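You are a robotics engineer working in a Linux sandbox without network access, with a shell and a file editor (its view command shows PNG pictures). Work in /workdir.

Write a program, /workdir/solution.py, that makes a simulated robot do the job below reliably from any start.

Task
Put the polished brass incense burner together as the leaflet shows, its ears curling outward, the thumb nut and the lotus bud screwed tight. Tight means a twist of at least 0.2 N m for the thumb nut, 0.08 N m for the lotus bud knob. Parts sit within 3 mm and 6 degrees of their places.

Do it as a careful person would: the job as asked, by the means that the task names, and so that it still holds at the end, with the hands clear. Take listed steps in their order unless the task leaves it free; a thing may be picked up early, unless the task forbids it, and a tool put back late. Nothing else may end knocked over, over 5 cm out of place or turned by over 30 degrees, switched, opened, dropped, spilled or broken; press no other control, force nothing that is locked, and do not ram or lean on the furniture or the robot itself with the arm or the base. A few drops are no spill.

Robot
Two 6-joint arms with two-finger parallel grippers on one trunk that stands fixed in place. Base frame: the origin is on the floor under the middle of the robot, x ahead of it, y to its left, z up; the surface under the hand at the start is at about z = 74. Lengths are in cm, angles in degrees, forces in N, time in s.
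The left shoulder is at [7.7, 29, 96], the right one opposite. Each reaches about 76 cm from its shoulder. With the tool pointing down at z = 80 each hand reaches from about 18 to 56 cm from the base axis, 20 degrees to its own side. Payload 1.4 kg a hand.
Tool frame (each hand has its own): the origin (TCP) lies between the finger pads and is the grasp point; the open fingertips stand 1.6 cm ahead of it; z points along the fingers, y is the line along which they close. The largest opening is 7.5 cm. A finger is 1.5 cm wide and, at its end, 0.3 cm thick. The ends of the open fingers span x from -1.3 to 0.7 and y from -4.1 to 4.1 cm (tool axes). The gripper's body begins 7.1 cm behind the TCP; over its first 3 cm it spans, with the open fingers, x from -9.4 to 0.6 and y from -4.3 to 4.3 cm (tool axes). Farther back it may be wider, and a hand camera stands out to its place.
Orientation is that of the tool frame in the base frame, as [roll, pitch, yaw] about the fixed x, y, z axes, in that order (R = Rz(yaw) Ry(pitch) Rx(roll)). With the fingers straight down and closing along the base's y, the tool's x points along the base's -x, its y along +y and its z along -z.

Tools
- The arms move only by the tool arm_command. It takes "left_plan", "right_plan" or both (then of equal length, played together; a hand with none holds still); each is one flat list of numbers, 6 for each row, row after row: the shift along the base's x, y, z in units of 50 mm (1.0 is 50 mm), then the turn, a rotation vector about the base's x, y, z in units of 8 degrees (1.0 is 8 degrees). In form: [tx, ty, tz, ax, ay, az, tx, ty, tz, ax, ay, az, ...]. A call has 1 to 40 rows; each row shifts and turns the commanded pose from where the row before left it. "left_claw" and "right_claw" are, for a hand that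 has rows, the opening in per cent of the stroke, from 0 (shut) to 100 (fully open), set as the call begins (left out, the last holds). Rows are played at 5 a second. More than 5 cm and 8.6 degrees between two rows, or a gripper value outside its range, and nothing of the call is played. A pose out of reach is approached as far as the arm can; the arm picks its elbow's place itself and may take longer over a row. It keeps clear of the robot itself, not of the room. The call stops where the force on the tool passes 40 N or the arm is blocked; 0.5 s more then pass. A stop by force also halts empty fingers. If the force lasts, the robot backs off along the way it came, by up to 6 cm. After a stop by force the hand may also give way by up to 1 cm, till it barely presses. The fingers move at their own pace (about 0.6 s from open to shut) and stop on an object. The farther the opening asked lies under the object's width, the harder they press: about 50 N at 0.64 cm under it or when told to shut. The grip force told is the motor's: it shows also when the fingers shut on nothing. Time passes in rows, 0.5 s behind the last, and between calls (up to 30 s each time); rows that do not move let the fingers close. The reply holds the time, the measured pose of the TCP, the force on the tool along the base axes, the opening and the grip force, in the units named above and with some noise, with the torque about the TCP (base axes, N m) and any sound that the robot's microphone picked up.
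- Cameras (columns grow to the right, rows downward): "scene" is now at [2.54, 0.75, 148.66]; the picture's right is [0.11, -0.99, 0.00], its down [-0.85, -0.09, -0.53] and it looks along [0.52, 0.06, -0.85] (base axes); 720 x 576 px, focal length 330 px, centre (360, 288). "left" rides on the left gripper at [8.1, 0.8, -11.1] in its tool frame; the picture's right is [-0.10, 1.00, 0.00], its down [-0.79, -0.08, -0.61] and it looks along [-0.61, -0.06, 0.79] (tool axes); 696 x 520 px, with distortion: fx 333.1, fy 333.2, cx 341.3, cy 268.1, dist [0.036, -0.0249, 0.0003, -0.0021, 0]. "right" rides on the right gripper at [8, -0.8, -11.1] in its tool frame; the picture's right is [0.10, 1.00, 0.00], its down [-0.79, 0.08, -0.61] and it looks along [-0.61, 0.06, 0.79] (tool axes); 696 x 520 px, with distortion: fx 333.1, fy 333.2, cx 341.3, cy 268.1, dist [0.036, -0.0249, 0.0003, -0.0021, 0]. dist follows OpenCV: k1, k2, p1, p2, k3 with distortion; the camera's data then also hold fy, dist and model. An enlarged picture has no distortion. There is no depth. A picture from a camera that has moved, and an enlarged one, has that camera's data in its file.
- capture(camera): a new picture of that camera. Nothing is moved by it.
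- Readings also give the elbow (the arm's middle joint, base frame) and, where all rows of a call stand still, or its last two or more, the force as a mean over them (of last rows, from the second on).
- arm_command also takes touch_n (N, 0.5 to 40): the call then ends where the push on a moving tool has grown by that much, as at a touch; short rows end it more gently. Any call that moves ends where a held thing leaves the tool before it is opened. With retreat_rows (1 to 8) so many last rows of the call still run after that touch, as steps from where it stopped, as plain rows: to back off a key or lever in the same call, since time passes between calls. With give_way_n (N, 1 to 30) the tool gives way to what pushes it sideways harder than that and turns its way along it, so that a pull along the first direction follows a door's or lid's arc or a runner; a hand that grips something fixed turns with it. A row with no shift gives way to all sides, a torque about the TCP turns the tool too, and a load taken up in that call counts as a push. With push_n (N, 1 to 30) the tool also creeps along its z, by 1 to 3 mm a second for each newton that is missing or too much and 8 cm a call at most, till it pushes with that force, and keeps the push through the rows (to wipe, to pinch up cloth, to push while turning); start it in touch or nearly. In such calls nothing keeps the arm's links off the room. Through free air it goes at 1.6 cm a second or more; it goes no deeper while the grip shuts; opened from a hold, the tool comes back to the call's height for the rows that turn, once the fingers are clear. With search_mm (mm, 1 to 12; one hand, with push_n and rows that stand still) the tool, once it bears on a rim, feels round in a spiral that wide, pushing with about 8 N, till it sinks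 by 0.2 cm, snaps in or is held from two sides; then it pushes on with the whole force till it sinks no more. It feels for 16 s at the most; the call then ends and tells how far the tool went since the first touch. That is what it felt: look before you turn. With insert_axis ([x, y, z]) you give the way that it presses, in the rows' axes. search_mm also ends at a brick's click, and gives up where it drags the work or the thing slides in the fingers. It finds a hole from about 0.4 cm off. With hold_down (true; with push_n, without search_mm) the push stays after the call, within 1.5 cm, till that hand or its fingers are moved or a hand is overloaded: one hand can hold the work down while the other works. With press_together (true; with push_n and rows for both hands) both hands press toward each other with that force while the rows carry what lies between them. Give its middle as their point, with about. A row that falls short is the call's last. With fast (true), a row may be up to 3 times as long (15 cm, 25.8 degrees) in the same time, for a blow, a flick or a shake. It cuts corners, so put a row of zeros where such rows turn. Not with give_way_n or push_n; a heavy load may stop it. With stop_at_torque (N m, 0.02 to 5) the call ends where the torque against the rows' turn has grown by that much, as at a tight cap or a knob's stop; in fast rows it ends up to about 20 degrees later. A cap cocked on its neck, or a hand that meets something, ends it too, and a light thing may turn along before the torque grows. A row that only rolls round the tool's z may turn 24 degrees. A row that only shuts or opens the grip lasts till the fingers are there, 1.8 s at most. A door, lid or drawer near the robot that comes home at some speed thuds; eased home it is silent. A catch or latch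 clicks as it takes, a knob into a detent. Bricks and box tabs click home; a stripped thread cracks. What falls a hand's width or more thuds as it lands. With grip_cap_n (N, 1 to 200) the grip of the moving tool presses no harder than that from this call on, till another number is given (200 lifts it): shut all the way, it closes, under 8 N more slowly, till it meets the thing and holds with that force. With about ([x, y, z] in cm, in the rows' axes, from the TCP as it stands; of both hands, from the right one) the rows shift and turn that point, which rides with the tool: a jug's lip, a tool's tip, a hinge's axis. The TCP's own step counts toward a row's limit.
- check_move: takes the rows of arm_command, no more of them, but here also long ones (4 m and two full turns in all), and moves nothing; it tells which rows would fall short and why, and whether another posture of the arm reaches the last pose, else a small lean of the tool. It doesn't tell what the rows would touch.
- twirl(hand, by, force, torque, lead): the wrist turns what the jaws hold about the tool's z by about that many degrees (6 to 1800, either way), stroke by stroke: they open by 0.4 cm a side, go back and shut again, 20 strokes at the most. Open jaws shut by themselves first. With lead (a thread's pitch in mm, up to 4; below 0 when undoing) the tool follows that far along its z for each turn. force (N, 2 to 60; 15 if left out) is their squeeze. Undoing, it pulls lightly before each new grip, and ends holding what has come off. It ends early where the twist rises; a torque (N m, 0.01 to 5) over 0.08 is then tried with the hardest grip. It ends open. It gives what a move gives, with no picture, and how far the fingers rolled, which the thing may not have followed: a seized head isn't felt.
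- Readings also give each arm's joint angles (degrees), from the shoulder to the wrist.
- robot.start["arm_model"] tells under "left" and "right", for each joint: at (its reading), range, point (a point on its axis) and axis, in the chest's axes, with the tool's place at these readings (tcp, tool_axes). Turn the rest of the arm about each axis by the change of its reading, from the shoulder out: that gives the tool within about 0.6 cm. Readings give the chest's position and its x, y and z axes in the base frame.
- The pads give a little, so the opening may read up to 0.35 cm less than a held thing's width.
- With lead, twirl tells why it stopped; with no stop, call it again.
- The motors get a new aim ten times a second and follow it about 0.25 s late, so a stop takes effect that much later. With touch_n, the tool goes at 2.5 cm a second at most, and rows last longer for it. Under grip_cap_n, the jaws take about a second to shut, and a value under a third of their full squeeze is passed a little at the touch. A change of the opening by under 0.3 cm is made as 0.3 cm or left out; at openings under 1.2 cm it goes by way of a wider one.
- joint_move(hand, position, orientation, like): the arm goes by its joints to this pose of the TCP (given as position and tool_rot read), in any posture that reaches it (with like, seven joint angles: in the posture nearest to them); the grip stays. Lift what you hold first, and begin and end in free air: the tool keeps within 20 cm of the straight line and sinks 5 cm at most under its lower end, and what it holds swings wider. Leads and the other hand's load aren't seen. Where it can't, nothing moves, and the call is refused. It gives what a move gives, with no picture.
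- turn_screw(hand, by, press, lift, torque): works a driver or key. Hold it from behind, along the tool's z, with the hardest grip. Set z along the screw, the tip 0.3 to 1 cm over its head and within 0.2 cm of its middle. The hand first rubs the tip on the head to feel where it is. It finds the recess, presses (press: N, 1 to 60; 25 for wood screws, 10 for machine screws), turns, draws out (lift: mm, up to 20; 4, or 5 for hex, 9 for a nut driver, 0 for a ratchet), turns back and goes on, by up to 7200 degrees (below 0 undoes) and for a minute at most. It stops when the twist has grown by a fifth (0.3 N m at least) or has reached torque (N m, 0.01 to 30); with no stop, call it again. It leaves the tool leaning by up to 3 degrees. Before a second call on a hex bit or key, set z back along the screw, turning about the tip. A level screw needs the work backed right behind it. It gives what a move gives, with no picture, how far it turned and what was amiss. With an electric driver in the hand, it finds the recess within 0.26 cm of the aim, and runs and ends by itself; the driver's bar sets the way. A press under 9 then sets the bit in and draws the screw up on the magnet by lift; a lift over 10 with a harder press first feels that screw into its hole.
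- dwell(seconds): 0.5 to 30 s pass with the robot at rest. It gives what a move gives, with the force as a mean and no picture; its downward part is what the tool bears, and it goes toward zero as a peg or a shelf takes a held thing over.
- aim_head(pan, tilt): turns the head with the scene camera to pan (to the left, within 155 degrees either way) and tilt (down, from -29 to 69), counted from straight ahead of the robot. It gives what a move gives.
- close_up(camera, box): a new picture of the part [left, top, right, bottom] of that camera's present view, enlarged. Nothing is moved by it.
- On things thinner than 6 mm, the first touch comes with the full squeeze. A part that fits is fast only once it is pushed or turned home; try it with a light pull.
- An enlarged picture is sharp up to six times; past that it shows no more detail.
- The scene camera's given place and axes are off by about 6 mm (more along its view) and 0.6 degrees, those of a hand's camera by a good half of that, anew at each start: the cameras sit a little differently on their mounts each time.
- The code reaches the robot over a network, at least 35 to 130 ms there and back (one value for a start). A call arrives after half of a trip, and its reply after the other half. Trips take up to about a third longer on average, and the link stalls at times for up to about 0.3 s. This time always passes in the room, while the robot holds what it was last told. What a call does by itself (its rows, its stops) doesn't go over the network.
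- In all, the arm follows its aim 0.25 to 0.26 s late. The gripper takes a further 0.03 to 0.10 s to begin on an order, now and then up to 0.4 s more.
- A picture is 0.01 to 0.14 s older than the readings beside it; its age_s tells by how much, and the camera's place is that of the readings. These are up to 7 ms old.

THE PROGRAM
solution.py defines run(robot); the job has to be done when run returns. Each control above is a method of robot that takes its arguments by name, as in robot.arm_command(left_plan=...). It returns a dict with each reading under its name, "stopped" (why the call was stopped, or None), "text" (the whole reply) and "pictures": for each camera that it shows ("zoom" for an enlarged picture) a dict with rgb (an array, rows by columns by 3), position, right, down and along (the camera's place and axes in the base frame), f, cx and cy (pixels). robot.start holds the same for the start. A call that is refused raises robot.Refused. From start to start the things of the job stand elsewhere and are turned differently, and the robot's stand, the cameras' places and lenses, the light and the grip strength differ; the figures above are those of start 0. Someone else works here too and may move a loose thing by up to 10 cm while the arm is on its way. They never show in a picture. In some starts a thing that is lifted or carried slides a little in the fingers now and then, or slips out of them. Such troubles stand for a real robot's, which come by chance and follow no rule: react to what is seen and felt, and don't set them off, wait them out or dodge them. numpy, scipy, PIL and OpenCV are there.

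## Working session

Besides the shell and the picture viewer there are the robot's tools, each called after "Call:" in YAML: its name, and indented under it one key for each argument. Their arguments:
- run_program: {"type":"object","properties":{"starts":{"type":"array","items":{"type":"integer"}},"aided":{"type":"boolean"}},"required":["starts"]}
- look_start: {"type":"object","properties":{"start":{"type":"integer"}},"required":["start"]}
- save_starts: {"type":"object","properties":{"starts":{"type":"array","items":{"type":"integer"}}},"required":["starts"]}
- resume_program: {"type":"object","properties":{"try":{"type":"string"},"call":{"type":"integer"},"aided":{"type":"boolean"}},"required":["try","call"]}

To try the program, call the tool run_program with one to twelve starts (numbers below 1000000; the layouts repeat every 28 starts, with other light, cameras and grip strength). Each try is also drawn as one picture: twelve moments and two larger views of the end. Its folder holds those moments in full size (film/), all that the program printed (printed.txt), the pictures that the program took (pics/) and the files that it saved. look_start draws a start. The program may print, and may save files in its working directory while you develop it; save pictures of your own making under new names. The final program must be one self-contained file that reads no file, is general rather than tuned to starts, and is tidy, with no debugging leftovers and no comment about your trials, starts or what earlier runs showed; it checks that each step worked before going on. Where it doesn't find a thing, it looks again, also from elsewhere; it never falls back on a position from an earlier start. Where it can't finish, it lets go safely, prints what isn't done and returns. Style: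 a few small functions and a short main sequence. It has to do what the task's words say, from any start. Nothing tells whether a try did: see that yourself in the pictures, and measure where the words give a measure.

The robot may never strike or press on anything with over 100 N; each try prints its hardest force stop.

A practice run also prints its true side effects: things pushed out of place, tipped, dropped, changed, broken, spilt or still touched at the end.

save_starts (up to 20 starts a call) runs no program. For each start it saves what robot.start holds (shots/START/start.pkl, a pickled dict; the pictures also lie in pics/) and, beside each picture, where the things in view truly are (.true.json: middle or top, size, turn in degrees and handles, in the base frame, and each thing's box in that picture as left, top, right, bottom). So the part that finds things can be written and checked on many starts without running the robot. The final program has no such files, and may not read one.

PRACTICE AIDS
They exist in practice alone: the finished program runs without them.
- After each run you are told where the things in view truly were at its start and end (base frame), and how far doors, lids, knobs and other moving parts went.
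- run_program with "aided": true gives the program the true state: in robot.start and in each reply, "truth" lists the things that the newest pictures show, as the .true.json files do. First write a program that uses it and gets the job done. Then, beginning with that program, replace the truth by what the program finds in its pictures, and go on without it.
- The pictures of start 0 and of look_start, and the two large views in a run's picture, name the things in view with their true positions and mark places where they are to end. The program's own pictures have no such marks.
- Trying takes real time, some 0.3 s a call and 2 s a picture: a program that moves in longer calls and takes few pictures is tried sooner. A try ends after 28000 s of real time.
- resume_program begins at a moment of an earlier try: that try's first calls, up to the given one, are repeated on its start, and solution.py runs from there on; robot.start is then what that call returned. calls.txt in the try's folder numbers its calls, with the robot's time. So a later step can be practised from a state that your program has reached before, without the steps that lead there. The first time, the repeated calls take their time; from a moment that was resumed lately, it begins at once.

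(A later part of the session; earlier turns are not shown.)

```bash
cd /workdir; grep -v '^      \.' runs/022_start1/log.txt | cut -c1-190 | sed 's/array//g' | head -120
```

```text
[5 28s] survey 72 [('plinth', [54.0, 14.0, 79.0, np.float64(1.0)]), ('stem', [39.0, 32.0, 77.0, np.float64(1.0)]), ('bowl', [54.0, 45.0, 78.0, np.float64(1.0)]), ('thumb ', [51.0, -20.0, 76.
[6 34s] calibrate left [-0.09  0.01 -0.17]
[7 35s] calibrate right [-0.45  0.05  0.42]
[7 35s] CHECKPOINT survey call 7
[7 35s] plan plinth [1.2, -1.0] left 0 [-19  58  45  66 -10 -45] [-58  40  76  65  15  95] [28. -5. 74.] [0. 0. 1.]
[10 42s] look plinth 0.88 jump [ 0.38 -1.66 -0.56 -0.56  2.37  1.12] part [53.98 13.67 78.75] [-0.    0.01  1.  ] 
[10 43s] plan plinth [1.2] left 0 [-18  53  54  60 -11 -42] [-57  36  82  62  14  98] [28. -5. 74.] [0. 0. 1.]
[12 46s] look plinth 0.87 jump [-0.   -0.12 -0.06 -0.06  0.15  0.06] part [53.98 13.67 78.75] [-0.    0.01  1.  ] 
[15 54s] grip plinth 1.19 56.9 [-0.08  0.03  0.01  0.12  0.19  0.22]
[17 66s] drag [ 1.16 -0.15  0.2   0.22 -2.62 -0.18]
[19 80s] drag [ 0.48 -0.04  0.13 -0.59 -0.73  0.19]
[23 89s] look plinth 0.74 jump [ 0.14 -0.14  0.21  2.18 -1.24  0.05] part [28.36 -5.41 79.02] [0. 0. 1.] 
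[23 89s] CHECKPOINT plinth call 23
[23 89s] plan stem [1.2, -1.0] left 0 [  2  21 110  45   6  84] [-52  38  79  56  -3 -48] [28. -5. 76.] [0. 0. 1.]
[28 103s] look stem 0.9 jump [-0.74 -0.67 -0.06 -1.46 -0.67  0.74] part [38.54 32.22 76.55] [0.   0.01 1.  ] 
[28 103s] plan stem [1.2] left 0 [  3  22 109  46   5  92] [-52  40  76  58  -4 -47] [28. -5. 76.] [0. 0. 1.]
[30 107s] look stem 0.93 jump [ 0.02  0.08  0.05 -0.23 -0.1  -1.35] part [38.54 32.22 76.55] [-0.    0.01  1.  ] 
[32 112s] grip stem 4.06 57.3 [ 0.05  0.01  0.03  0.01 -0.03  0.02]
[33 117s] lift 4.06 [ 0.12  0.19 -0.19  0.31  0.2   0.04]
[36 128s] observe [0.85 0.93] [0.83 0.85] jump [ 0.63 -0.5  -0.02 -0.05 -0.55  0.38] slid [-0.02 -0.03  0.11  0.45 -0.15 -0.33]
[39 136s] observe [0.77 0.86] [0.86 0.84] jump [-0.04 -0.17  0.04  0.6  -0.15  0.32] slid [ 0.02  0.01 -0.03 -0.07 -0.02 -0.07]
[39 136s]    miss [-0.07  0.11  0.07] [-0.5   0.2  -0.57]
[41 147s]    lower 0 [ 0.03 -0.06  7.26 -0.01 -0.16  0.09] 4.06
[42 153s]    lower 0 [-0.03  0.07  6.21  0.1   0.04  0.1 ] 4.06
[43 159s]    lower 0 [ 0.   -0.06  5.27 -0.11 -0.05 -0.02] 4.06
[44 165s]    lower 0 [-0.07 -0.07  4.29 -0.    0.04 -0.11] 4.06
[45 173s]    lower 0 [-0.02 -0.11  3.3  -0.11 -0.05 -0.02] 4.06
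[46 179s]    lower 0 [-0.04 -0.13  2.4  -0.3   0.06 -0.13] 4.06
[47 185s]    lower 0 [-0.01 -0.12  1.53 -0.2   0.05 -0.02] 4.06
[48 193s]    lower 0 [-0.01 -0.1   0.55 -0.29  0.26 -0.02] 4.06
[49 199s]    lower 0 [-0.03 -0.13 -0.05 -0.29  0.26  0.08] 4.06
[51 202s] observe [0.67 0.72] [0.78 0.71] jump [ 0.06  0.11  0.07 -0.23  0.61 -0.18] slid [-0.03  0.01  0.04 -0.06 -0.26  0.34]
[51 202s]    seated [ 0.01 -0.03 -0.02 -0.45  0.6  -0.43] 
[56 215s] observe [0.73 0.76] [0.79 0.76] jump [ 0.06 -0.01  0.05 -0.07 -0.12  0.11] slid 
[56 215s]    confirm [ 0.03 -0.01 -0.03  0.03  0.22  0.38] 
[56 215s] CHECKPOINT stem call 56
[56 216s] plan bowl [1.2, -1.0] left 0 [ 24  44  66  61  -7 -50] [-50  31  74  62   2  14] [28. -5. 80.] [0. 0. 1.]
[61 229s] look bowl 0.87 jump [-1.29 -1.36 -0.23 -1.05 -0.56 -4.18] part [54.1  44.74 77.97] [-0.    0.01  1.  ] 
[61 230s] plan bowl [1.2] left 0 [ 24  48  58  66  -9 -54] [-49  35  68  65   0  11] [28. -5. 80.] [0. 0. 1.]
[63 235s] look bowl 0.88 jump [ 0.11 -0.24 -0.02  0.03 -0.03  0.11] part [54.1  44.74 77.97] [-0.    0.01  1.  ] 
[65 240s] grip bowl 0.43 56.9 [-0.2  -0.06  0.18  0.15  0.38 -0.11]
[66 245s] lift 0.43 [-0.13  0.65  0.94  0.67 -0.89 -0.01]
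[69 260s] observe [0.87 0.93] [0.64 0.93 0.8 ] jump [ 1.64 -1.14 -1.51  1.97 -0.81  4.37] slid [ 0.04  0.22  0.68 -1.94 -0.29  1.5 ]
[72 269s] observe [0.81 0.83] [0.82 0.88 0.85] jump [-0.16 -0.05  1.55  1.07 -0.03 -0.28] slid [ 0.02  0.03 -0.02 -0.19  0.03 -0.1 ]
[72 269s]    miss [ 0.11 -0.08 -1.42] [-1.26  0.16  0.28]
[76 282s] observe [0.78 0.84] [0.81 0.86 0.85] jump [-0.11  0.33 -0.13 -0.44 -0.11  0.52] slid [-0.    0.    0.03 -0.03 -0.03  0.04]
[76 282s]    miss [ 0.09 -0.29  0.13] [ 0.39  0.2  -0.5 ]
[80 300s]    lower 0 [-0.03  0.    3.11  0.05 -0.01  0.2 ] 0.43
[81 305s]    lower 0 [-0.15  0.06  1.84  0.04  0.21  0.17] 0.43
[82 310s]    lower 0 [-0.15 -0.09  0.69 -0.09  0.03 -0.01] 0.43
[83 316s]    lower 0 [ 0.02 -0.05 -0.13 -0.13 -0.11  0.21] 0.43
[85 321s] observe [0.77 0.79] [0.73 0.78 0.83] jump [ 0.03 -0.12  0.05  0.98  0.31 -0.71] slid [ 0.01 -0.01 -0.01  0.02  0.13 -0.14]
[85 321s]    seated [-0.03  0.01 -0.09  0.95  0.31 -0.37] 
[90 335s] observe [0.83 0.85] [0.76 0.81 0.81] jump [ 0.11 -0.23  0.05 -0.4   0.31  0.36] slid 
[90 335s]    confirm [ 0.01 -0.   -0.1   1.33  0.52  0.28] 
[90 335s] CHECKPOINT bowl call 90
[90 335s] plan thumb nut [-1.0, 0.65] right 0 [ 23  54  58  69   1 -84] [  62   17   98   65    0 -101] [28. -5. 82.] [0. 0. 1.]
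[95 345s] look thumb nut 0.84 jump [-0.36  1.65  0.21 -1.27 -1.11  0.12] part [ 50.86 -19.68  75.88] [-0.    0.01  1.  ] 
[95 345s] plan thumb nut [0.65] right 0 [ 21  54  58  69  -1 -86] [ 58  19  95  66  -2 -89] [28. -5. 82.] [0. 0. 1.]
[97 349s] look thumb nut 0.92 jump [ 0.1   0.08  0.07 -0.5   0.21  0.34] part [ 50.86 -19.68  75.88] [-0.    0.01  1.  ] 
[99 353s] grip thumb nut 2.62 57.0 [-0.08  0.05  0.12  0.08  0.27  0.12]
[100 357s] lift 2.62 [-0.04 -0.05  0.2   0.25 -0.13 -0.15]
[103 369s] observe [0.91 0.82] [0.79 0.75 0.83 0.74] jump [-2.41 -1.7   0.11 -0.84  0.   -0.96] slid [-0.01  0.01  0.15 -0.41  0.12  0.76]
[106 387s] observe [0.87 0.85] [0.81 0.79 0.7  0.73] jump [ 0.91 -0.54 -0.24  0.61  0.38  0.4 ] slid [ 0.02 -0.03  0.01  0.18  0.68 -0.11]
[109 399s] observe [0.79 0.82] [0.79 0.74 0.76 0.69] jump [-0.57  0.35  0.04 -0.45 -0.38 -0.37] slid [ 0.07 -0.01 -0.01  0.44 -0.52  0.14]
[112 412s] observe [0.84 0.81] [0.79 0.71 0.79 0.73] jump [-0.49  0.1   0.09 -0.18 -0.12  0.56] slid [-0.02  0.02  0.03 -0.3  -0.16  0.14]
[115 423s] observe [0.87 0.81] [0.87 0.71 0.76 0.72] jump [ 0.05  0.08 -0.01 -0.05 -0.09  0.14] slid [-0.02 -0.    0.03  0.12 -0.13  0.02]
[115 423s]    miss [ 0.09 -0.13 -0.08] [-0.21  0.   -0.38]
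[117 436s]    lower 0 [-0.1   0.02  0.53 -0.09  0.06  0.11] 2.59
[119 441s] observe [0.93 0.79] [0.83 0.73 0.78 0.72] jump [ 0.08  0.01  0.02 -0.09  0.05 -0.04] slid [ 0.07 -0.01 -0.05  0.16  0.46  0.01]
[119 441s]    seated [ 0.04 -0.01  0.6  -0.29 -0.36  0.05] 
[122 464s]    stroke 0.6 190 [3.6, 1.3, 3.7] [0.19, 0.14, 0.11] 2.59 
[129 489s]    stroke 0.54 190 [4.2, 2.7, 4.2] [0.01, 0.13, 0.1] 2.62 
[136 516s]    stroke 0.49 190 [2.4, 1.2, 4.5] [0.29, -0.07, 0.09] 2.62 
[143 541s]    stroke 0.44 190 [5.5, 3.6, 4.7] [-0.21, 0.15, 0.1] 2.62 
[150 565s]    stroke 0.38 190 [3.6, 0.6, 5.0] [0.08, 0.06, 0.11] 2.62 
[157 592s]    stroke 0.33 190 [3.3, 0.6, 4.2] [0.16, 0.04, 0.07] 2.61 
[164 619s]    stroke 0.28 190 [3.8, 1.7, 4.1] [0.15, 0.13, 0.09] 2.64 
[171 646s]    stroke 0.23 190 [0.3, -2.7, 2.7] [0.47, -0.09, 0.06] 2.61 
[176 658s] observe [0.89 0.81] [0.8  0.75 0.77 0.73] jump [ 0.08 -0.04 -0.1  -0.3  -0.18 -0.31] slid 
[176 658s]    height [ 0.04 -0.03  0.18 -1.13 -0.11  0.16]
[180 687s]    stroke 0.18 190 [2.9, -0.5, 5.3] [0.45, -0.1, 0.08] 2.62 
[185 702s] TROUBLE the thumb nut is not in the fingers
[193 724s] burner [ 1.27  1.31  0.    0.   -0.   -0.07]
[193 728s] survey 60 [('thumb ', [42.0, -16.0, 76.0, np.float64(0.0)]), ('first ', [58.0, -8.0, 78.0, np.float64(1.0)]), ('second', [58.0, -17.0, 78.0, np.float64(1.0)]), ('lid', [45.0, -7.0
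[193 733s] plan thumb nut [-1.0, -1.0, 1.2, -1.0] left 1 [-42  60  56  33  30  44] [ -6  32 132  17  42 -84] [26. 10. 74.] [-0.  -0.1  1. ]
[196 745s] look thumb nut 0.26 jump [-3.09 -1.04  3.12 -1.14 -0.   -0.05] part [ 41.83 -15.95  75.83] [0.05 1.   0.04] 
[196 745s] TROUBLE the thumb nut is not where it was
[206 764s] burner [ 0.03  0.02  0.    0.   -0.   -0.03]
[206 769s] survey 60 [('thumb ', [42.0, -16.0, 76.0, np.float64(0.03)]), ('first ', [58.0, -8.0, 78.0, np.float64(1.0)]), ('second', [58.0, -17.0, 78.0, np.float64(1.0)]), ('lid', [45.0, -7.
[206 776s] plan thumb nut [-1.0, -1.0, 1.2, -1.0] left 1 [-42  62  52  38  30  47] [ -6  32 132  17  42 -84] [26. 10. 74.] [-0.  -0.1  1. ]
[210 792s] look thumb nut 0.51 jump [ 2.94  3.33 -0.38 -0.08 -0.17  0.02] part [ 41.83 -15.96  75.82] [0.14 0.99 0.06] 
[210 800s] plan thumb nut [-1.0, 1.14] left 1 [-47  63  48  41  28  45] [-38  47  94  68 -27  35] [31. 25. 74.] [-0.   0.1  1. ]
[212 807s] look thumb nut 0.41 jump [-0.25  1.71  3.78 -2.75  1.03  2.03] part [ 41.89 -15.98  75.86] [0.18 0.98 0.09] 
[212 807s] TROUBLE the thumb nut is not where it was
[221 823s] burner [-0.04 -0.01  0.    0.   -0.    0.  ]
[221 829s] survey 60 [('thumb ', [42.0, -16.0, 76.0, np.float64(0.02)]), ('first ', [58.0, -8.0, 78.0, np.float64(1.0)]), ('second', [58.0, -17.0, 78.0, np.float64(1.0)]), ('lid', [45.0, -7.
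[221 837s] plan thumb nut [-1.0, -1.0, 1.2, -1.0] left 1 [-47  60  55  33  28  40] [-38  47  94  68 -27  35] [31. 25. 74.] [-0.   0.1  1. ]
[224 849s] look thumb nut 0.4 jump [-0.72  1.2   3.41 -0.73  0.74  2.25] part [ 41.8  -15.96  75.82] [0.09 1.   0.05] 
[224 849s] TROUBLE the thumb nut is not where it was
[234 867s] burner [ 0.02  0.01  0.    0.   -0.    0.  ]
[234 874s] survey 59 [('thumb ', [42.0, -16.0, 76.0, np.float64(0.0)]), ('first ', [58.0, -8.0, 78.0, np.float64(1.0)]), ('second', [58.0, -17.0, 78.0, np.float64(1.0)]), ('lid', [45.0, -7.0
[234 882s] plan thumb nut [-1.0, -1.0, 1.09, -1.0] left 1 [-47  61  54  34  30  43] [-38  47  94  68 -27  35] [31. 25. 74.] [-0.   0.1  1. ]
[237 898s] look thumb nut 0.36 jump [-0.31  1.39  3.44 -0.67  0.7   1.56] part [ 41.85 -15.94  75.81] [0.17 0.98 0.04] 
[237 898s] TROUBLE the thumb nut is not where it was
[247 919s] burner [-0.   -0.01  0.    0.    0.    0.01]
[247 925s] survey 60 [('thumb ', None), ('first ', [58.0, -17.0, 78.0, np.float64(1.0)]), ('second', [58.0, -8.0, 78.0, np.float64(1.0)]), ('lid', [45.0, -7.0, 77.0, np.float64(1.0)]), ('lot
[247 925s] TROUBLE the thumb nut is not in sight
[255 944s] burner [ 0.01  0.01  0.    0.   -0.   -0.02]
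[255 949s] survey 59 [('thumb ', [42.0, -16.0, 76.0, np.float64(0.0)]), ('first ', [58.0, -17.0, 78.0, np.float64(1.0)]), ('second', [58.0, -8.0, 78.0, np.float64(1.0)]), ('lid', [45.0, -7.0
[255 955s] plan thumb nut [-1.0, -1.0, 1.13, -1.0] left 1 [-47  61  54  34  30  43] [-38  47  94  68 -27  35] [31. 25. 74.] [-0.   0.1  1. ]
[258 969s] look thumb nut 0.41 jump [-0.26  2.19  4.07  0.66 -0.81 -0.69] part [ 41.76 -15.94  75.74] [ 0.11  0.99 -0.  ] 
[258 969s] TROUBLE the thumb nut is not where it was
```

```bash
cd /workdir; sed -n '178,188p' runs/022_start1/calls.txt | cut -c1-260; ls runs/022_start1 | grep -v '^d0' ; echo; grep -v '^      \.' runs/022_start3/log.txt | cut -c1-170 | awk '/plan thumb nut/{f=1} f' | head -90
```

```text
178 518.5 s arm_command
179 519.8 s arm_command
180 526.8 s arm_command
181 527.8 s arm_command
182 529.7 s arm_command
183 532.8 s arm_command
184 536.3 s arm_command
185 537.9 s arm_command
186 539.7 s arm_command
187 543.6 s arm_command
188 550.8 s arm_command
calls.txt
ck_bowl.pkl
ck_plinth.pkl
ck_stem.pkl
ck_survey.pkl
film
film.png
log.txt
pics
printed.txt
solution.py

[85 322s] plan thumb nut [-1.0, 0.65] right 0 [ 26  52  59  70   0 -98] [ 58  20  93  70  -1 -90] [28. -4. 83.] [0. 0. 1.]
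[90 332s] look thumb nut 0.82 jump [-1.08  1.35  0.78 -0.4  -2.35  0.48] part [ 50.77 -13.81  75.83] [-0.02 -0.    1.  ] 
[90 333s] plan thumb nut [0.65] right 0 [  23   56   53   74   -2 -100] [ 54  23  91  72  -2 -93] [28. -4. 83.] [0. 0. 1.]
[92 336s] look thumb nut 0.89 jump [ 0.04  0.06 -0.01 -0.05 -0.07 -0.04] part [ 50.77 -13.81  75.83] [-0.02 -0.    1.  ] 
[94 340s] grip thumb nut 2.61 51.9 [-0.12 -0.08 -0.06  0.06  0.31 -0.5 ]
[95 344s] lift 2.61 [-0.05 -0.08  0.38 -0.17 -0.18  0.03]
[98 356s] observe [0.88 0.87] [0.79 0.78 0.88 0.76] jump [ 1.32 -0.33  0.26 -1.75  0.41 -0.25] slid [-0.08 -0.01  0.07 -0.18 -0.24  0.84]
[101 370s] observe [0.87 0.87] [0.81 0.79 0.84 0.75] jump [ 0.13 -0.16 -0.35  0.57  0.37  0.25] slid [-0.02  0.01  0.03 -0.15  0.22 -0.35]
[104 382s] observe [0.78 0.87] [0.76 0.74 0.85 0.74] jump [-0.07  0.23 -0.09 -0.39 -0.25 -0.36] slid [ 0.01  0.01 -0.02 -0.36 -0.    0.11]
[107 395s] observe [0.76 0.85] [0.86 0.74 0.83 0.79] jump [-0.03 -0.04  0.47  0.01  0.07  0.44] slid [ 0.02 -0.02 -0.01  0.24  0.15 -0.48]
[110 408s] observe [0.75 0.85] [0.77 0.73 0.84 0.78] jump [ 0.14  0.03 -0.    0.11  0.07 -0.01] slid [-0.05 -0.02  0.07  0.47 -0.21  0.14]
[110 408s]    miss [-0.15 -0.09  0.09] [-0.73  0.17  0.36]
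[112 422s]    lower 0 [ 0.18  0.28  1.38  0.52 -0.62  0.3 ] 2.61
[113 430s]    lower 0 [ 0.26  0.24  1.36  0.56 -0.76  0.09] 2.61
[115 451s]    lower 1 [ 0.15  0.17  1.39  0.25 -0.69  0.29] 2.61
[117 474s]    lower 2 [ 0.09  0.04  1.35  0.27 -0.46  0.1 ] 2.61
[119 480s] observe [0.73 0.85] [0.81 0.73 0.85 0.76] jump [ 0.2   0.01  0.07  0.12  0.04 -0.03] slid [ 0.06  0.03 -0.08 -0.85  0.2  -0.51]
[119 480s]    seated [ 0.33 -0.01  1.5  -0.44 -0.14  0.57] 
[123 501s] observe [0.75 0.85] [0.8  0.73 0.83 0.76] jump [ 0.08  0.1  -0.05  0.09 -0.    0.03] slid [-0.07  0.02  0.07 -0.08 -0.5   0.14]
[123 501s]    miss [ 0.09 -0.14 -0.01] [-0.18 -0.56 -0.05]
[126 523s]    lower 0 [ 0.21  0.23  1.38  0.69 -0.7  -0.02] 2.61
[127 533s]    lower 0 [ 0.26  0.2   1.37  0.67 -0.92 -0.03] 2.61
[129 555s]    lower 1 [ 0.2   0.06  1.4   0.3  -0.57 -0.13] 2.61
[131 576s]    lower 2 [ 0.17 -0.11  1.39  0.03 -0.63 -0.14] 2.61
[133 597s]    lower 3 [ 0.21 -0.02  1.4   0.15 -0.82 -0.24] 2.61
[135 603s] observe [0.73 0.86] [0.79 0.72 0.83 0.77] jump [ 0.15  0.04  0.05  0.12  0.05 -0.05] slid [ 0.05 -0.03 -0.04  0.46  0.44  0.68]
[135 603s]    seated [ 0.42  0.02  1.49  0.44 -1.38 -0.98] 
[139 622s] observe [0.76 0.85] [0.79 0.74 0.83 0.75] jump [ 0.06  0.13 -0.07  0.09 -0.    0.22] slid [-0.05 -0.01  0.04  0.28 -0.55  0.17]
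[139 622s]    miss [-0.09 -0.26 -0.02] [-0.7  -0.09  0.09]
[141 636s]    lower 0 [ 0.09  0.04  1.41  0.4  -0.42 -0.28] 2.61
[142 646s]    lower 0 [ 0.13  0.03  1.4   0.15 -0.62 -0.1 ] 2.61
[144 669s]    lower 1 [ 0.24 -0.11  1.42 -0.15 -0.54 -0.41] 2.61
[146 689s]    lower 2 [ 0.18  0.05  1.4   0.25 -0.45 -0.19] 2.61
[148 707s]    lower 3 [ 0.28  0.09  1.38  0.16 -0.62 -0.3 ] 2.61
[150 723s]    lower 4 [ 0.37  0.18  1.4   0.49 -0.83 -0.19] 2.61
[152 726s] observe [0.78 0.84] [0.77 0.74 0.81 0.74] jump [ 0.16  0.04  0.04  0.12 -0.   -0.04] slid [ 0.06 -0.01 -0.06  0.14  0.4  -0.44]
[152 726s]    seated [ 0.58  0.2   1.5   0.51 -1.25  0.2 ] 
[153 733s] TROUBLE the thumb nut doesn't go in
[154 737s] lift 2.61 [-0.21 -0.07  0.52 -0.55 -0.11 -0.18]
[156 749s]    lower 0 [ 0.03 -0.11  1.87 -0.22 -0.26 -0.15] 2.61
[157 754s]    lower 0 [ 0.06  0.02  0.66 -0.02 -0.23 -0.13] 2.61
[158 759s]    lower 0 [ 0.22 -0.06 -0.08 -0.2  -0.45  0.03] 2.61
[159 764s]    lower 0 [ 0.3  -0.12 -0.08 -0.34 -0.69 -0.31] 2.61
[163 774s] look thumb nut 0.88 jump [-0.01 -0.19  0.13  1.   -0.15  0.21] part [ 46.27 -24.92  75.47] [0. 0. 1.] 
[169 788s] burner [-0.78  0.93 -0.    0.   -0.   -0.66]
[169 794s] survey 56 [('thumb ', [45.0, -24.0, 76.0, np.float64(1.0)]), ('first ', [58.0, -9.0, 78.0, np.float64(1.0)]), ('second', [58.0, 0.0, 78.0, np.float64(1.0)]), (
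[169 795s] plan thumb nut [-1.0, 0.65] right 0 [ 9 49 69 64 -2  1] [ 58  23  93  69  -2 -88] [28. -3. 82.] [0. 0. 1.]
[174 809s] look thumb nut 0.88 jump [-1.16  1.46 -0.07 -0.21 -1.28 -0.31] part [ 45.18 -23.61  75.8 ] [-0.02  0.    1.  ] 
[174 809s] plan thumb nut [0.65] right 0 [ 7 52 63 68 -2 -3] [ 55  25  89  71  -2 -91] [28. -3. 82.] [0. 0. 1.]
[176 813s] look thumb nut 0.88 jump [ 0.   -0.06 -0.    0.37  0.17  0.11] part [ 45.18 -23.61  75.8 ] [-0.02  0.    1.  ] 
[178 817s] grip thumb nut 2.65 51.8 [ 0.02 -0.01 -0.07 -0.03 -0.28 -0.05]
[179 821s] lift 2.65 [ 0.13 -0.39  0.3  -0.21  0.1  -0.07]
[182 834s] observe [0.89 0.8 ] [0.85 0.75 0.84 0.7 ] jump [ 0.96  1.07 -0.23 -1.73 -0.2  -0.55] slid [ 0.1   0.   -0.11 -0.15 -0.3   0.65]
[185 848s] observe [0.88 0.82] [0.76 0.79 0.83 0.72] jump [-0.05 -0.29 -0.33  0.59  0.37  0.06] slid [-0.02 -0.01  0.01  0.02  0.02  0.28]
[188 860s] observe [0.7  0.81] [0.79 0.75 0.82 0.68] jump [ 0.08  0.36 -0.12 -0.24 -0.38 -0.5 ] slid [ 0.02 -0.01 -0.03  0.32  0.17 -0.24]
[191 871s] observe [0.79 0.82] [0.87 0.67 0.84 0.74] jump [ 0.11  0.05  0.46 -0.02  0.16  0.55] slid [-0.    0.02  0.   -0.45 -0.14 -0.31]
[194 881s] observe [0.8 0.8] [0.78 0.73 0.84 0.7 ] jump [ 0.16 -0.    0.04  0.22  0.06 -0.09] slid [-0.05  0.    0.09  0.05 -0.08 -0.41]
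[194 881s]    miss [-0.19 -0.07 -0.06] [-0.42  0.11 -0.08]
[196 896s]    lower 0 [ 0.15  0.12  1.34  0.64 -0.58  0.11] 2.65
[197 904s]    lower 0 [ 0.18  0.1   1.32  0.35 -0.86  0.08] 2.65
[199 922s]    lower 1 [ 0.18  0.07  1.39  0.22 -0.89  0.08] 2.65
[201 939s]    lower 2 [ 0.17  0.13  1.38  0.62 -0.8   0.1 ] 2.65
[203 943s] observe [0.75 0.79] [0.83 0.72 0.83 0.7 ] jump [ 0.14  0.06  0.04  0.11  0.04 -0.06] slid [ 0.03  0.   -0.02 -0.01  0.28 -0.06]
[203 943s]    seated [ 0.33  0.19  1.43  0.58 -1.    0.1 ] 
[207 960s] observe [0.75 0.78] [0.8  0.72 0.84 0.73] jump [ 0.09  0.11 -0.07  0.05  0.    0.18] slid [-0.04  0.    0.01 -0.05 -0.56 -0.06]
[207 960s]    miss [ 0.02 -0.1   0.16] [-0.25 -0.64 -0.48]
[209 974s]    lower 0 [ 0.34  0.17  1.39  0.55 -1.03 -0.07] 2.65
[210 984s]    lower 0 [ 0.38  0.18  1.36  0.49 -1.33 -0.18] 2.65
[212 1009s]    lower 1 [ 0.29  0.13  1.4   0.16 -0.9   0.02] 2.65
[214 1028s]    lower 2 [ 0.28  0.06  1.38  0.12 -0.76  0.12] 2.65
[216 1046s]    lower 3 [ 0.28  0.12  1.38 -0.03 -1.01  0.11] 2.65
[218 1051s] observe [0.78 0.8 ] [0.82 0.73 0.83 0.7 ] jump [ 0.17  0.02  0.05  0.1   0.04 -0.04] slid [ 0.03 -0.01 -0.01  0.21  0.43 -0.31]
[218 1051s]    seated [ 0.48  0.13  1.44  0.01 -1.44  0.37] 
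[222 1066s] observe [0.81 0.78] [0.8  0.73 0.83 0.7 ] jump [ 0.08  0.13 -0.08  0.13  0.08  0.18] slid [-0.03  0.01  0.01 -0.19 -0.38 -0.06]
[222 1066s]    miss [-0.12 -0.16  0.09] [-0.08 -0.3  -0.17]
[224 1078s]    lower 0 [ 0.17  0.06  1.39  0.2  -0.71  0.13] 2.65
[225 1086s]    lower 0 [ 0.23  0.06  1.35  0.32 -0.9   0.03] 2.65
[227 1102s]    lower 1 [ 0.28 -0.06  1.38 -0.   -0.83  0.12] 2.65
[229 1119s]    lower 2 [ 0.29 -0.01  1.36  0.14 -1.01 -0.18] 2.65
[231 1136s]    lower 3 [ 0.41  0.04  1.36  0.05 -0.96 -0.28] 2.65
[233 1152s]    lower 4 [ 0.48  0.09  1.35  0.34 -1.41  0.11] 2.65
[235 1157s] observe [0.79 0.79] [0.79 0.72 0.83 0.7 ] jump [ 0.18 -0.01  0.09  0.07 -0.04 -0.08] slid [ 0.02 -0.01  0.    0.19  0.41 -0.18]
[235 1157s]    seated [ 0.69  0.08  1.44  0.34 -1.89  0.21] 
[236 1165s] TROUBLE the thumb nut doesn't go in
[237 1168s] lift 2.65 [ 0.06 -0.83  0.74 -0.36 -0.17  0.12]
[239 1180s]    lower 0 [-0.13 -0.09  1.9   0.12  0.23 -0.11] 2.61
[240 1185s]    lower 0 [-0.22 -0.11  0.59 -0.11  0.3   0.19] 2.61
[241 1190s]    lower 0 [ 0.1  -0.12  0.24 -0.19 -0.33 -0.2 ] 2.61
[242 1196s]    lower 0 [ 0.13 -0.08  0.23 -0.26 -0.44 -0.22] 2.61
[246 1203s] look thumb nut 0.87 jump [-0.2  -0.07  0.15  0.89 -0.02 -0.62] part [ 41.1  -19.88  75.47] [0. 0. 1.] 
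```

```bash
cd /workdir; grep -v '^      \.' runs/022_start6/log.txt | cut -c1-170 | head -60; echo; grep -v '^      \.' runs/022_start13/log.txt | cut -c1-170 | awk '/CHECKPOINT thumb/{f=1} f' | head -44
```

```text
[5 29s] survey 78 [('plinth', [50.0, 3.0, 79.0, np.float64(1.0)]), ('stem', [42.0, 23.0, 77.0, np.float64(1.0)]), ('bowl', [60.0, 29.0, 79.0, np.float64(1.0)]), ('thumb '
[6 35s] calibrate left [-0.83 -0.08  0.81]
[7 36s] calibrate right [-0.14 -0.16 -0.01]
[7 36s] CHECKPOINT survey call 7
[7 36s] plan plinth [1.2, -1.0] left 0 [-33  57  45  63 -14 -41] [-56  41  75  66  20  98] [28. -5. 74.] [0. 0. 1.]
[10 43s] look plinth 0.82 jump [-1.06 -0.68  0.48 -1.06 -3.01  0.4 ] part [50.5   3.03 79.33] [-0.   -0.01  1.  ] 
[10 43s] plan plinth [1.1] left 0 [-32  58  45  61 -16 -39] [-52  47  67  75  25 103] [28. -5. 74.] [0. 0. 1.]
[12 47s] look plinth 0.78 jump [ 0.04  0.14  0.01 -0.07  0.74  0.03] part [50.5   3.03 79.33] [-0.   -0.01  1.  ] 
[14 52s] grip plinth 1.18 57.8 [-0.08 -0.09 -0.06 -0.47 -0.12 -0.06]
[16 67s] drag [ 1.24 -0.16  0.13  0.22 -2.48  0.59]
[18 80s] drag [-0.8  -0.72  2.05 -1.69  2.22  0.98]
[22 89s] look plinth 0.22 jump [ 1.16  0.29 -0.28 -0.38 -1.04 -0.34] part [26.77 -6.21 79.02] [ 0. -0.  1.] 
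[22 89s] TROUBLE the plinth is not where it was
[29 111s] survey 72 [('plinth', [27.0, -7.0, 79.0, np.float64(1.0)]), ('stem', [42.0, 23.0, 77.0, np.float64(1.0)]), ('bowl', [60.0, 29.0, 79.0, np.float64(1.0)]), ('thum
[29 111s] plan plinth [1.2, 1.2] right 0 [ 51  33  90  62   1 -21] [45 37 86 63 -2 18] [28. -5. 74.] [0. 0. 1.]
[32 123s] look plinth 0.36 jump [-3.97 -1.76 -3.69 -1.22 -1.48  0.24] part [26.9  -6.89 79.46] [0.02 0.   1.  ] 
[32 123s] TROUBLE the plinth is not where it was
[42 150s] survey 68 [('plinth', [33.0, -4.0, 79.0, np.float64(1.0)]), ('stem', [42.0, 23.0, 77.0, np.float64(1.0)]), ('bowl', [60.0, 29.0, 79.0, np.float64(1.0)]), ('thum
[42 150s] plan plinth [1.2, 1.2] right 0 [ 48  45  69  71   0 -22] [45 37 86 63 -2 18] [28. -5. 74.] [0. 0. 1.]
[46 167s] look plinth 0.81 jump [-0.58 -0.32 -0.04  0.78  3.19 -0.49] part [32.55 -3.66 79.47] [ 0.03 -0.    1.  ] 
[46 167s] plan plinth [1.2] right 0 [ 48  45  69  70   3 -22] [46 36 85 61  1 19] [28. -5. 74.] [0. 0. 1.]
[48 171s] look plinth 0.81 jump [-0.03 -0.12 -0.08  0.1   0.25 -0.03] part [32.54 -3.66 79.47] [ 0.03 -0.    1.  ] 
[50 176s] grip plinth 1.18 56.8 [ 0.07 -0.03 -0.16  0.2  -0.1  -0.2 ]
[52 185s] drag [ 1.15  0.33  0.19  0.96 -2.22  0.14]
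[54 196s] drag [-0.25  0.26  0.31  0.8   0.36  1.56]
[58 205s] look plinth 0.9 jump [-0.21  0.06 -0.16 -0.47 -1.78 -1.13] part [27.51 -4.96 79.02] [0. 0. 1.] 
[58 205s] CHECKPOINT plinth call 58
[58 205s] plan stem [1.2, 1.18] left 0 [-10  41  81  57   0   5] [-59  47  66  65   3  33] [28. -5. 76.] [0. 0. 1.]
[63 217s] look stem 0.93 jump [ 0.25  0.96 -0.49 -0.02  0.18 -1.26] part [41.56 22.97 76.78] [ 0.02 -0.01  1.  ] 
[63 218s] plan stem [1.2] left 0 [-11  40  81  58   0   0] [-60  46  66  66   3  30] [28. -5. 76.] [0. 0. 1.]
[65 223s] look stem 0.94 jump [-0.1   0.05  0.01  0.02 -0.3   0.18] part [41.56 22.97 76.78] [ 0.02 -0.01  1.  ] 
[67 228s] grip stem 4.06 56.3 [ 0.03 -0.04  0.08  0.18 -0.08  0.15]
[68 233s] lift 4.06 [ 0.02  0.5  -0.39 -0.21  0.1  -0.18]
[69 236s] REPLY stopped in row 7 (left hand): the held thing left the tool; the commanded pose is now the measured one [('stopped in row 7 (left hand)', 'the held thing l
[69 236s] TROUBLE the left arm was stopped in row 7 (left hand): the held thing left the tool; the commanded pose is now the measured one
[77 253s] burner [-0.12  0.08  0.    0.   -0.    0.78]
[77 264s] survey 67 [('stem', [30.0, 6.0, 77.0, np.float64(0.18)]), ('bowl', [60.0, 29.0, 79.0, np.float64(1.0)]), ('thumb ', [50.0, -33.0, 76.0, np.float64(1.0)]), ('fir
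[77 265s] plan stem [0.09, 1.2] right 0 [ 41  58  55  74 -17  67] [ 27  31 106  49 -58 -98] [27. -5. 76.] [0. 0. 1.]
[80 278s] look stem 0.44 jump [-0.07 -0.31  0.93 -0.5  -1.55 -3.58] part [30.35  5.76 77.34] [ 0.86 -0.47  0.18] 
[80 278s] TROUBLE the stem is not where it was
[90 298s] burner [-0.01  0.    0.    0.   -0.   -0.  ]
[90 309s] survey 67 [('stem', [70.0, -4.0, 77.0, np.float64(0.99)]), ('bowl', [60.0, 29.0, 79.0, np.float64(1.0)]), ('thumb ', [50.0, -33.0, 76.0, np.float64(1.0)]), ('fi
[90 340s] plan stem [-1.0, -1.0, -1.0, 0.35, -1.0, 0.35, -1.0, 0.35] right 1 [ 22  75  33  15  -4 -13] [-26  33 121 -29   3   0] [ 46. -50.  74.] [0. 0. 1.]
[95 367s] look stem 0.33 jump [-0.4  -1.6  -2.02  0.01  0.8  -0.4 ] part [70.28 -3.82 76.6 ] [-0.1   0.08  0.99] 
[95 367s] TROUBLE the stem is not where it was
[103 383s] burner [ 0.01 -0.    0.    0.   -0.    0.  ]
[103 391s] survey 67 [('stem', [70.0, -17.0, 76.0, np.float64(-1.0)]), ('bowl', [60.0, 29.0, 79.0, np.float64(1.0)]), ('thumb ', [50.0, -33.0, 76.0, np.float64(1.0)]), ('
[103 427s] plan stem [-1.0, -1.0, -1.0, -1.0, -1.0, -1.0, -1.0, -1.0] left 0
[103 427s] TROUBLE the stem can't be reached
[107 448s] burner [-0.01  0.    0.    0.   -0.   -0.  ]
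[107 459s] survey 67 [('stem', [70.0, -17.0, 76.0, np.float64(-1.0)]), ('bowl', [60.0, 29.0, 79.0, np.float64(1.0)]), ('thumb ', [50.0, -33.0, 76.0, np.float64(1.0)]), ('
[107 496s] plan stem [-1.0, -1.0, -1.0, -1.0, -1.0, -1.0, -1.0, -1.0] left 0
[107 496s] TROUBLE the stem can't be reached
[113 530s] burner [ 0. -0.  0. -0.  0. -0.]
[113 537s] survey 67 [('stem', [30.0, 6.0, 77.0, np.float64(0.18)]), ('bowl', [60.0, 29.0, 79.0, np.float64(1.0)]), ('thumb ', [50.0, -33.0, 76.0, np.float64(1.0)]), ('fi
[113 537s] plan stem [0.09, 1.2] right 0 [ 41  58  54  75 -16  67] [ 27  31 106  49 -58 -98] [27. -5. 76.] [0. 0. 1.]
[117 556s] look stem 0.42 jump [-0.03 -0.25  0.83 -0.31 -1.28 -2.84] part [30.35  5.77 77.37] [ 0.87 -0.46  0.18] 
[117 556s] TROUBLE the stem is not where it was
[124 569s] burner [-0.  0.  0. -0. -0. -0.]
[124 581s] survey 67 [('stem', [70.0, -17.0, 76.0, np.float64(-1.0)]), ('bowl', [60.0, 29.0, 79.0, np.float64(1.0)]), ('thumb ', [50.0, -33.0, 76.0, np.float64(1.0)]), ('

[212 758s] CHECKPOINT thumb_nut call 212
[212 759s] plan first ear [0.65, -1.0] left 0 [-22  70  36  37  37 -42] [-52 -19 144   9  -9 -84] [26.  2. 83.] [-0. -0.  1.]
[217 770s] look first ear 0.72 jump [-0.82 -0.55 -0.16  0.71 -0.62 -1.48] part [57.45 -5.25 77.92] [-0.01  0.04  1.  ] 
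[217 770s] plan first ear [0.65] left 0 [-21  71  34  37  37 -43] [-50 -18 143   9  -8 -85] [26.  2. 83.] [-0. -0.  1.]
[219 774s] look first ear 0.71 jump [-0.08  0.    0.05  0.19  0.19  0.04] part [57.45 -5.26 77.92] [-0.01  0.04  1.  ] 
[221 778s] grip first ear 2.21 58.9 [ 0.1  -0.1   0.12 -0.39 -0.34  0.22]
[222 782s] lift 2.21 [-0.07 -0.54  0.47 -0.79 -0.13 -0.22]
[225 792s] observe [0.82 0.92] [0.77 0.81 0.84 0.74 0.84] jump [-0.14 -0.19  0.72  0.43  1.56  1.16] slid [-0.2   0.09  0.06 -1.27  0.59  2.01]
[228 801s] observe [0.92 0.87] [0.76 0.75 0.74 0.73 0.96] jump [-0.16  0.13 -0.05 -0.12 -0.04 -0.05] slid [ 0.01  0.01  0.06 -0.21  0.12 -0.58]
[228 801s]    miss [ 0.16 -0.06  0.19] [ 0.35 -0.6  -0.21]
[231 815s]    lower 0 [ 0.07 -0.03  1.02 -0.03 -0.09 -0.05] 2.21
[232 822s]    lower 0 [ 0.12 -0.14  0.04 -0.46 -0.2  -0.02] 2.21
[234 826s] observe [0.83 0.85] [0.75 0.77 0.75 0.73 0.95] jump [ 0.01  0.08 -0.14 -0.31 -0.08 -0.07] slid [ 0.12  0.21 -0.17 -2.8   0.97 -0.6 ]
[234 826s]    seated [-0.13  0.02 -0.17  0.59  2.42 -0.05] 
[239 842s] observe [0.97 0.85] [0.75 0.75 0.73 0.72 0.94] jump [-0.24 -0.1   0.01 -0.05  0.34  0.04] slid 
[239 842s]    confirm [-0.1  -0.01 -0.13 -1.34 -0.6   0.08] 
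[239 842s] CHECKPOINT first_ear call 239
[239 842s] plan second ear [-1.0, 1.2] right 0 [ -1  59  56  39 -51  12] [ 10  22  95  61 -51 -17] [ 33. -10.  83.] [-0. -0.  1.]
[244 854s] look second ear 0.76 jump [ 0.43 -0.56 -0.51  0.45  0.61  2.07] part [ 57.41 -14.48  77.87] [-0.01 -0.05  1.  ] 
[244 854s] plan second ear [1.2] right 0 [  0  55  64  32 -50  17] [ 10  18  99  57 -50 -13] [ 33. -10.  83.] [-0. -0.  1.]
[246 858s] look second ear 0.71 jump [ 0.03 -0.07 -0.24  0.05  0.19  0.28] part [ 57.41 -14.48  77.87] [-0.01 -0.05  1.  ] 
[248 862s] grip second ear 2.21 59.4 [-0.04 -0.01  0.11  0.02  0.01 -0.11]
[249 866s] lift 2.21 [-0.01 -0.5   0.16  0.12 -0.24  0.22]
[252 877s] observe [0.68 0.74] [0.78 0.76 0.74 0.69 0.78 0.74] jump [-0.02  0.06  1.01 -1.09 -0.34 -2.24] slid [ 0.06  0.09  0.16  0.52 -1.03  1.23]
[255 887s] observe [0.84 0.71] [0.73 0.71 0.83 0.72 0.9  0.8 ] jump [0.1  0.03 0.16 0.05 0.   0.22] slid [-0.05 -0.05  0.07 -0.05  1.19 -2.08]
[255 887s]    miss [-0.25 -0.15 -0.15] [-0.17  1.09 -2.49]
[258 899s] observe [0.8  0.68] [0.69 0.67 0.84 0.75 0.93 0.79] jump [ 0.03  0.09  0.04 -0.01  0.02  0.02] slid [-0.03 -0.04  0.05 -0.14  1.21 -1.35]
[258 899s]    miss [-0.03 -0.04  0.14] [ 0.16  0.12 -1.82]
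[260 913s]    lower 0 [ 0.03  0.11  1.66  0.75  0.18 -0.66] 2.21
[261 919s]    lower 0 [ 0.02  0.1   1.59  1.39  0.35 -1.15] 2.21
[263 934s]    lower 1 [ 0.05 -0.01  1.21  0.06 -0.11 -0.19] 2.21
[264 941s]    lower 0 [ 0.09 -0.07  0.03  0.14 -0.3  -0.09] 2.21
[266 946s] observe [0.75 0.71] [0.61 0.67 0.78 0.72 0.96 0.76] jump [-0.05  0.08 -0.03  0.24  0.14  0.  ] slid [ 0.2  -0.34 -0.33  3.67  0.94  0.06]
[266 946s]    seated [-0.02 -0.46 -0.06 -3.39 -0.56  0.01] 
[271 962s] observe [0.88 0.71] [0.61 0.72 0.73 0.71 0.97 0.8 ] jump [-0.04  0.53  0.33 -0.01 -0.42  0.23] slid 
[271 962s]    confirm [ 0.01 -0.33 -0.08  0.08  0.12  1.35] 
[271 962s] TROUBLE the second ear doesn't sit in its place
[279 980s] burner [-0.18 -0.46 -0.   -0.    0.   -0.02]
[279 985s] survey 64 [('second', [29.0, 3.0, 78.0, np.float64(1.0)]), ('lid', [49.0, -5.0, 77.0, np.float64(1.0)]), ('lotus ', [44.0, -17.0, 76.0, np.float64(1.0)])]
[279 991s] plan second ear [-1.0, -1.0, 0.65, -1.0] left 1 [-20  50  98  45  68 -20] [-32  34 108   8  -9 -12] [50. 11. 74.] [-0.9 -0.5  0. ]
[284 1015s] look second ear 0.26 jump [-0.86 -1.78 -1.69 -0.19  4.6  -1.93] part [28.68  3.12 77.9 ] [-0.06  0.05  1.  ] 
[284 1015s] TROUBLE the second ear is not where it was
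[292 1034s] burner [-0.    0.01 -0.   -0.    0.   -0.01]
[292 1037s] survey 64 [('second', [29.0, 3.0, 78.0, np.float64(1.0)]), ('lid', [49.0, -5.0, 77.0, np.float64(1.0)]), ('lotus ', [44.0, -17.0, 76.0, np.float64(1.0)])]
```

```bash
cd /workdir; ls runs/022_start6/*.jpg | head -20; cat tools/mont.py; python3 tools/mont.py v/a.png 3 0.6 runs/022_start6/d002*.jpg runs/022_start6/d004*.jpg runs/022_start6/d006*.jpg runs/022_start6/d010*.jpg runs/022_start6/d012*.jpg runs/022_start6/d014*.jpg
```

```text
runs/022_start6/d001_survey.jpg
runs/022_start6/d002_look_plinth.jpg
runs/022_start6/d003_look_plinth.jpg
runs/022_start6/d004_look_plinth.jpg
runs/022_start6/d005_survey.jpg
runs/022_start6/d006_look_plinth.jpg
runs/022_start6/d007_survey.jpg
runs/022_start6/d008_look_plinth.jpg
runs/022_start6/d009_look_plinth.jpg
runs/022_start6/d010_look_plinth.jpg
runs/022_start6/d011_look_stem.jpg
runs/022_start6/d012_look_stem.jpg
runs/022_start6/d013_survey.jpg
runs/022_start6/d014_look_stem.jpg
runs/022_start6/d015_survey.jpg
runs/022_start6/d016_look_stem.jpg
runs/022_start6/d017_survey.jpg
runs/022_start6/d018_survey.jpg
runs/022_start6/d019_survey.jpg
runs/022_start6/d020_look_stem.jpg
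import sys
from PIL import Image, ImageDraw
# usage: mont.py out cols scale files...(file[:l,t,r,b])
out,cols,sc=sys.argv[1],int(sys.argv[2]),float(sys.argv[3])
ims=[]
for a in sys.argv[4:]:
    p=a.split(':'); im=Image.open(p[0]).convert('RGB')
    if len(p)>1: im=im.crop(tuple(map(int,p[1].split(','))))
    im=im.resize((int(im.width*sc),int(im.height*sc)),Image.LANCZOS)
    ImageDraw.Draw(im).text((2,2),'/'.join(p[0].split('/')[-3:]).replace('/pics',''),fill=(255,0,255))
    ims.append(im)
w=max(i.width for i in ims);h=max(i.height for i in ims)
M=Image.new('RGB',(w*cols,h*((len(ims)+cols-1)//cols)))
for k,i in enumerate(ims): M.paste(i,(k%cols*w,k//cols*h))
M.save(out)
```

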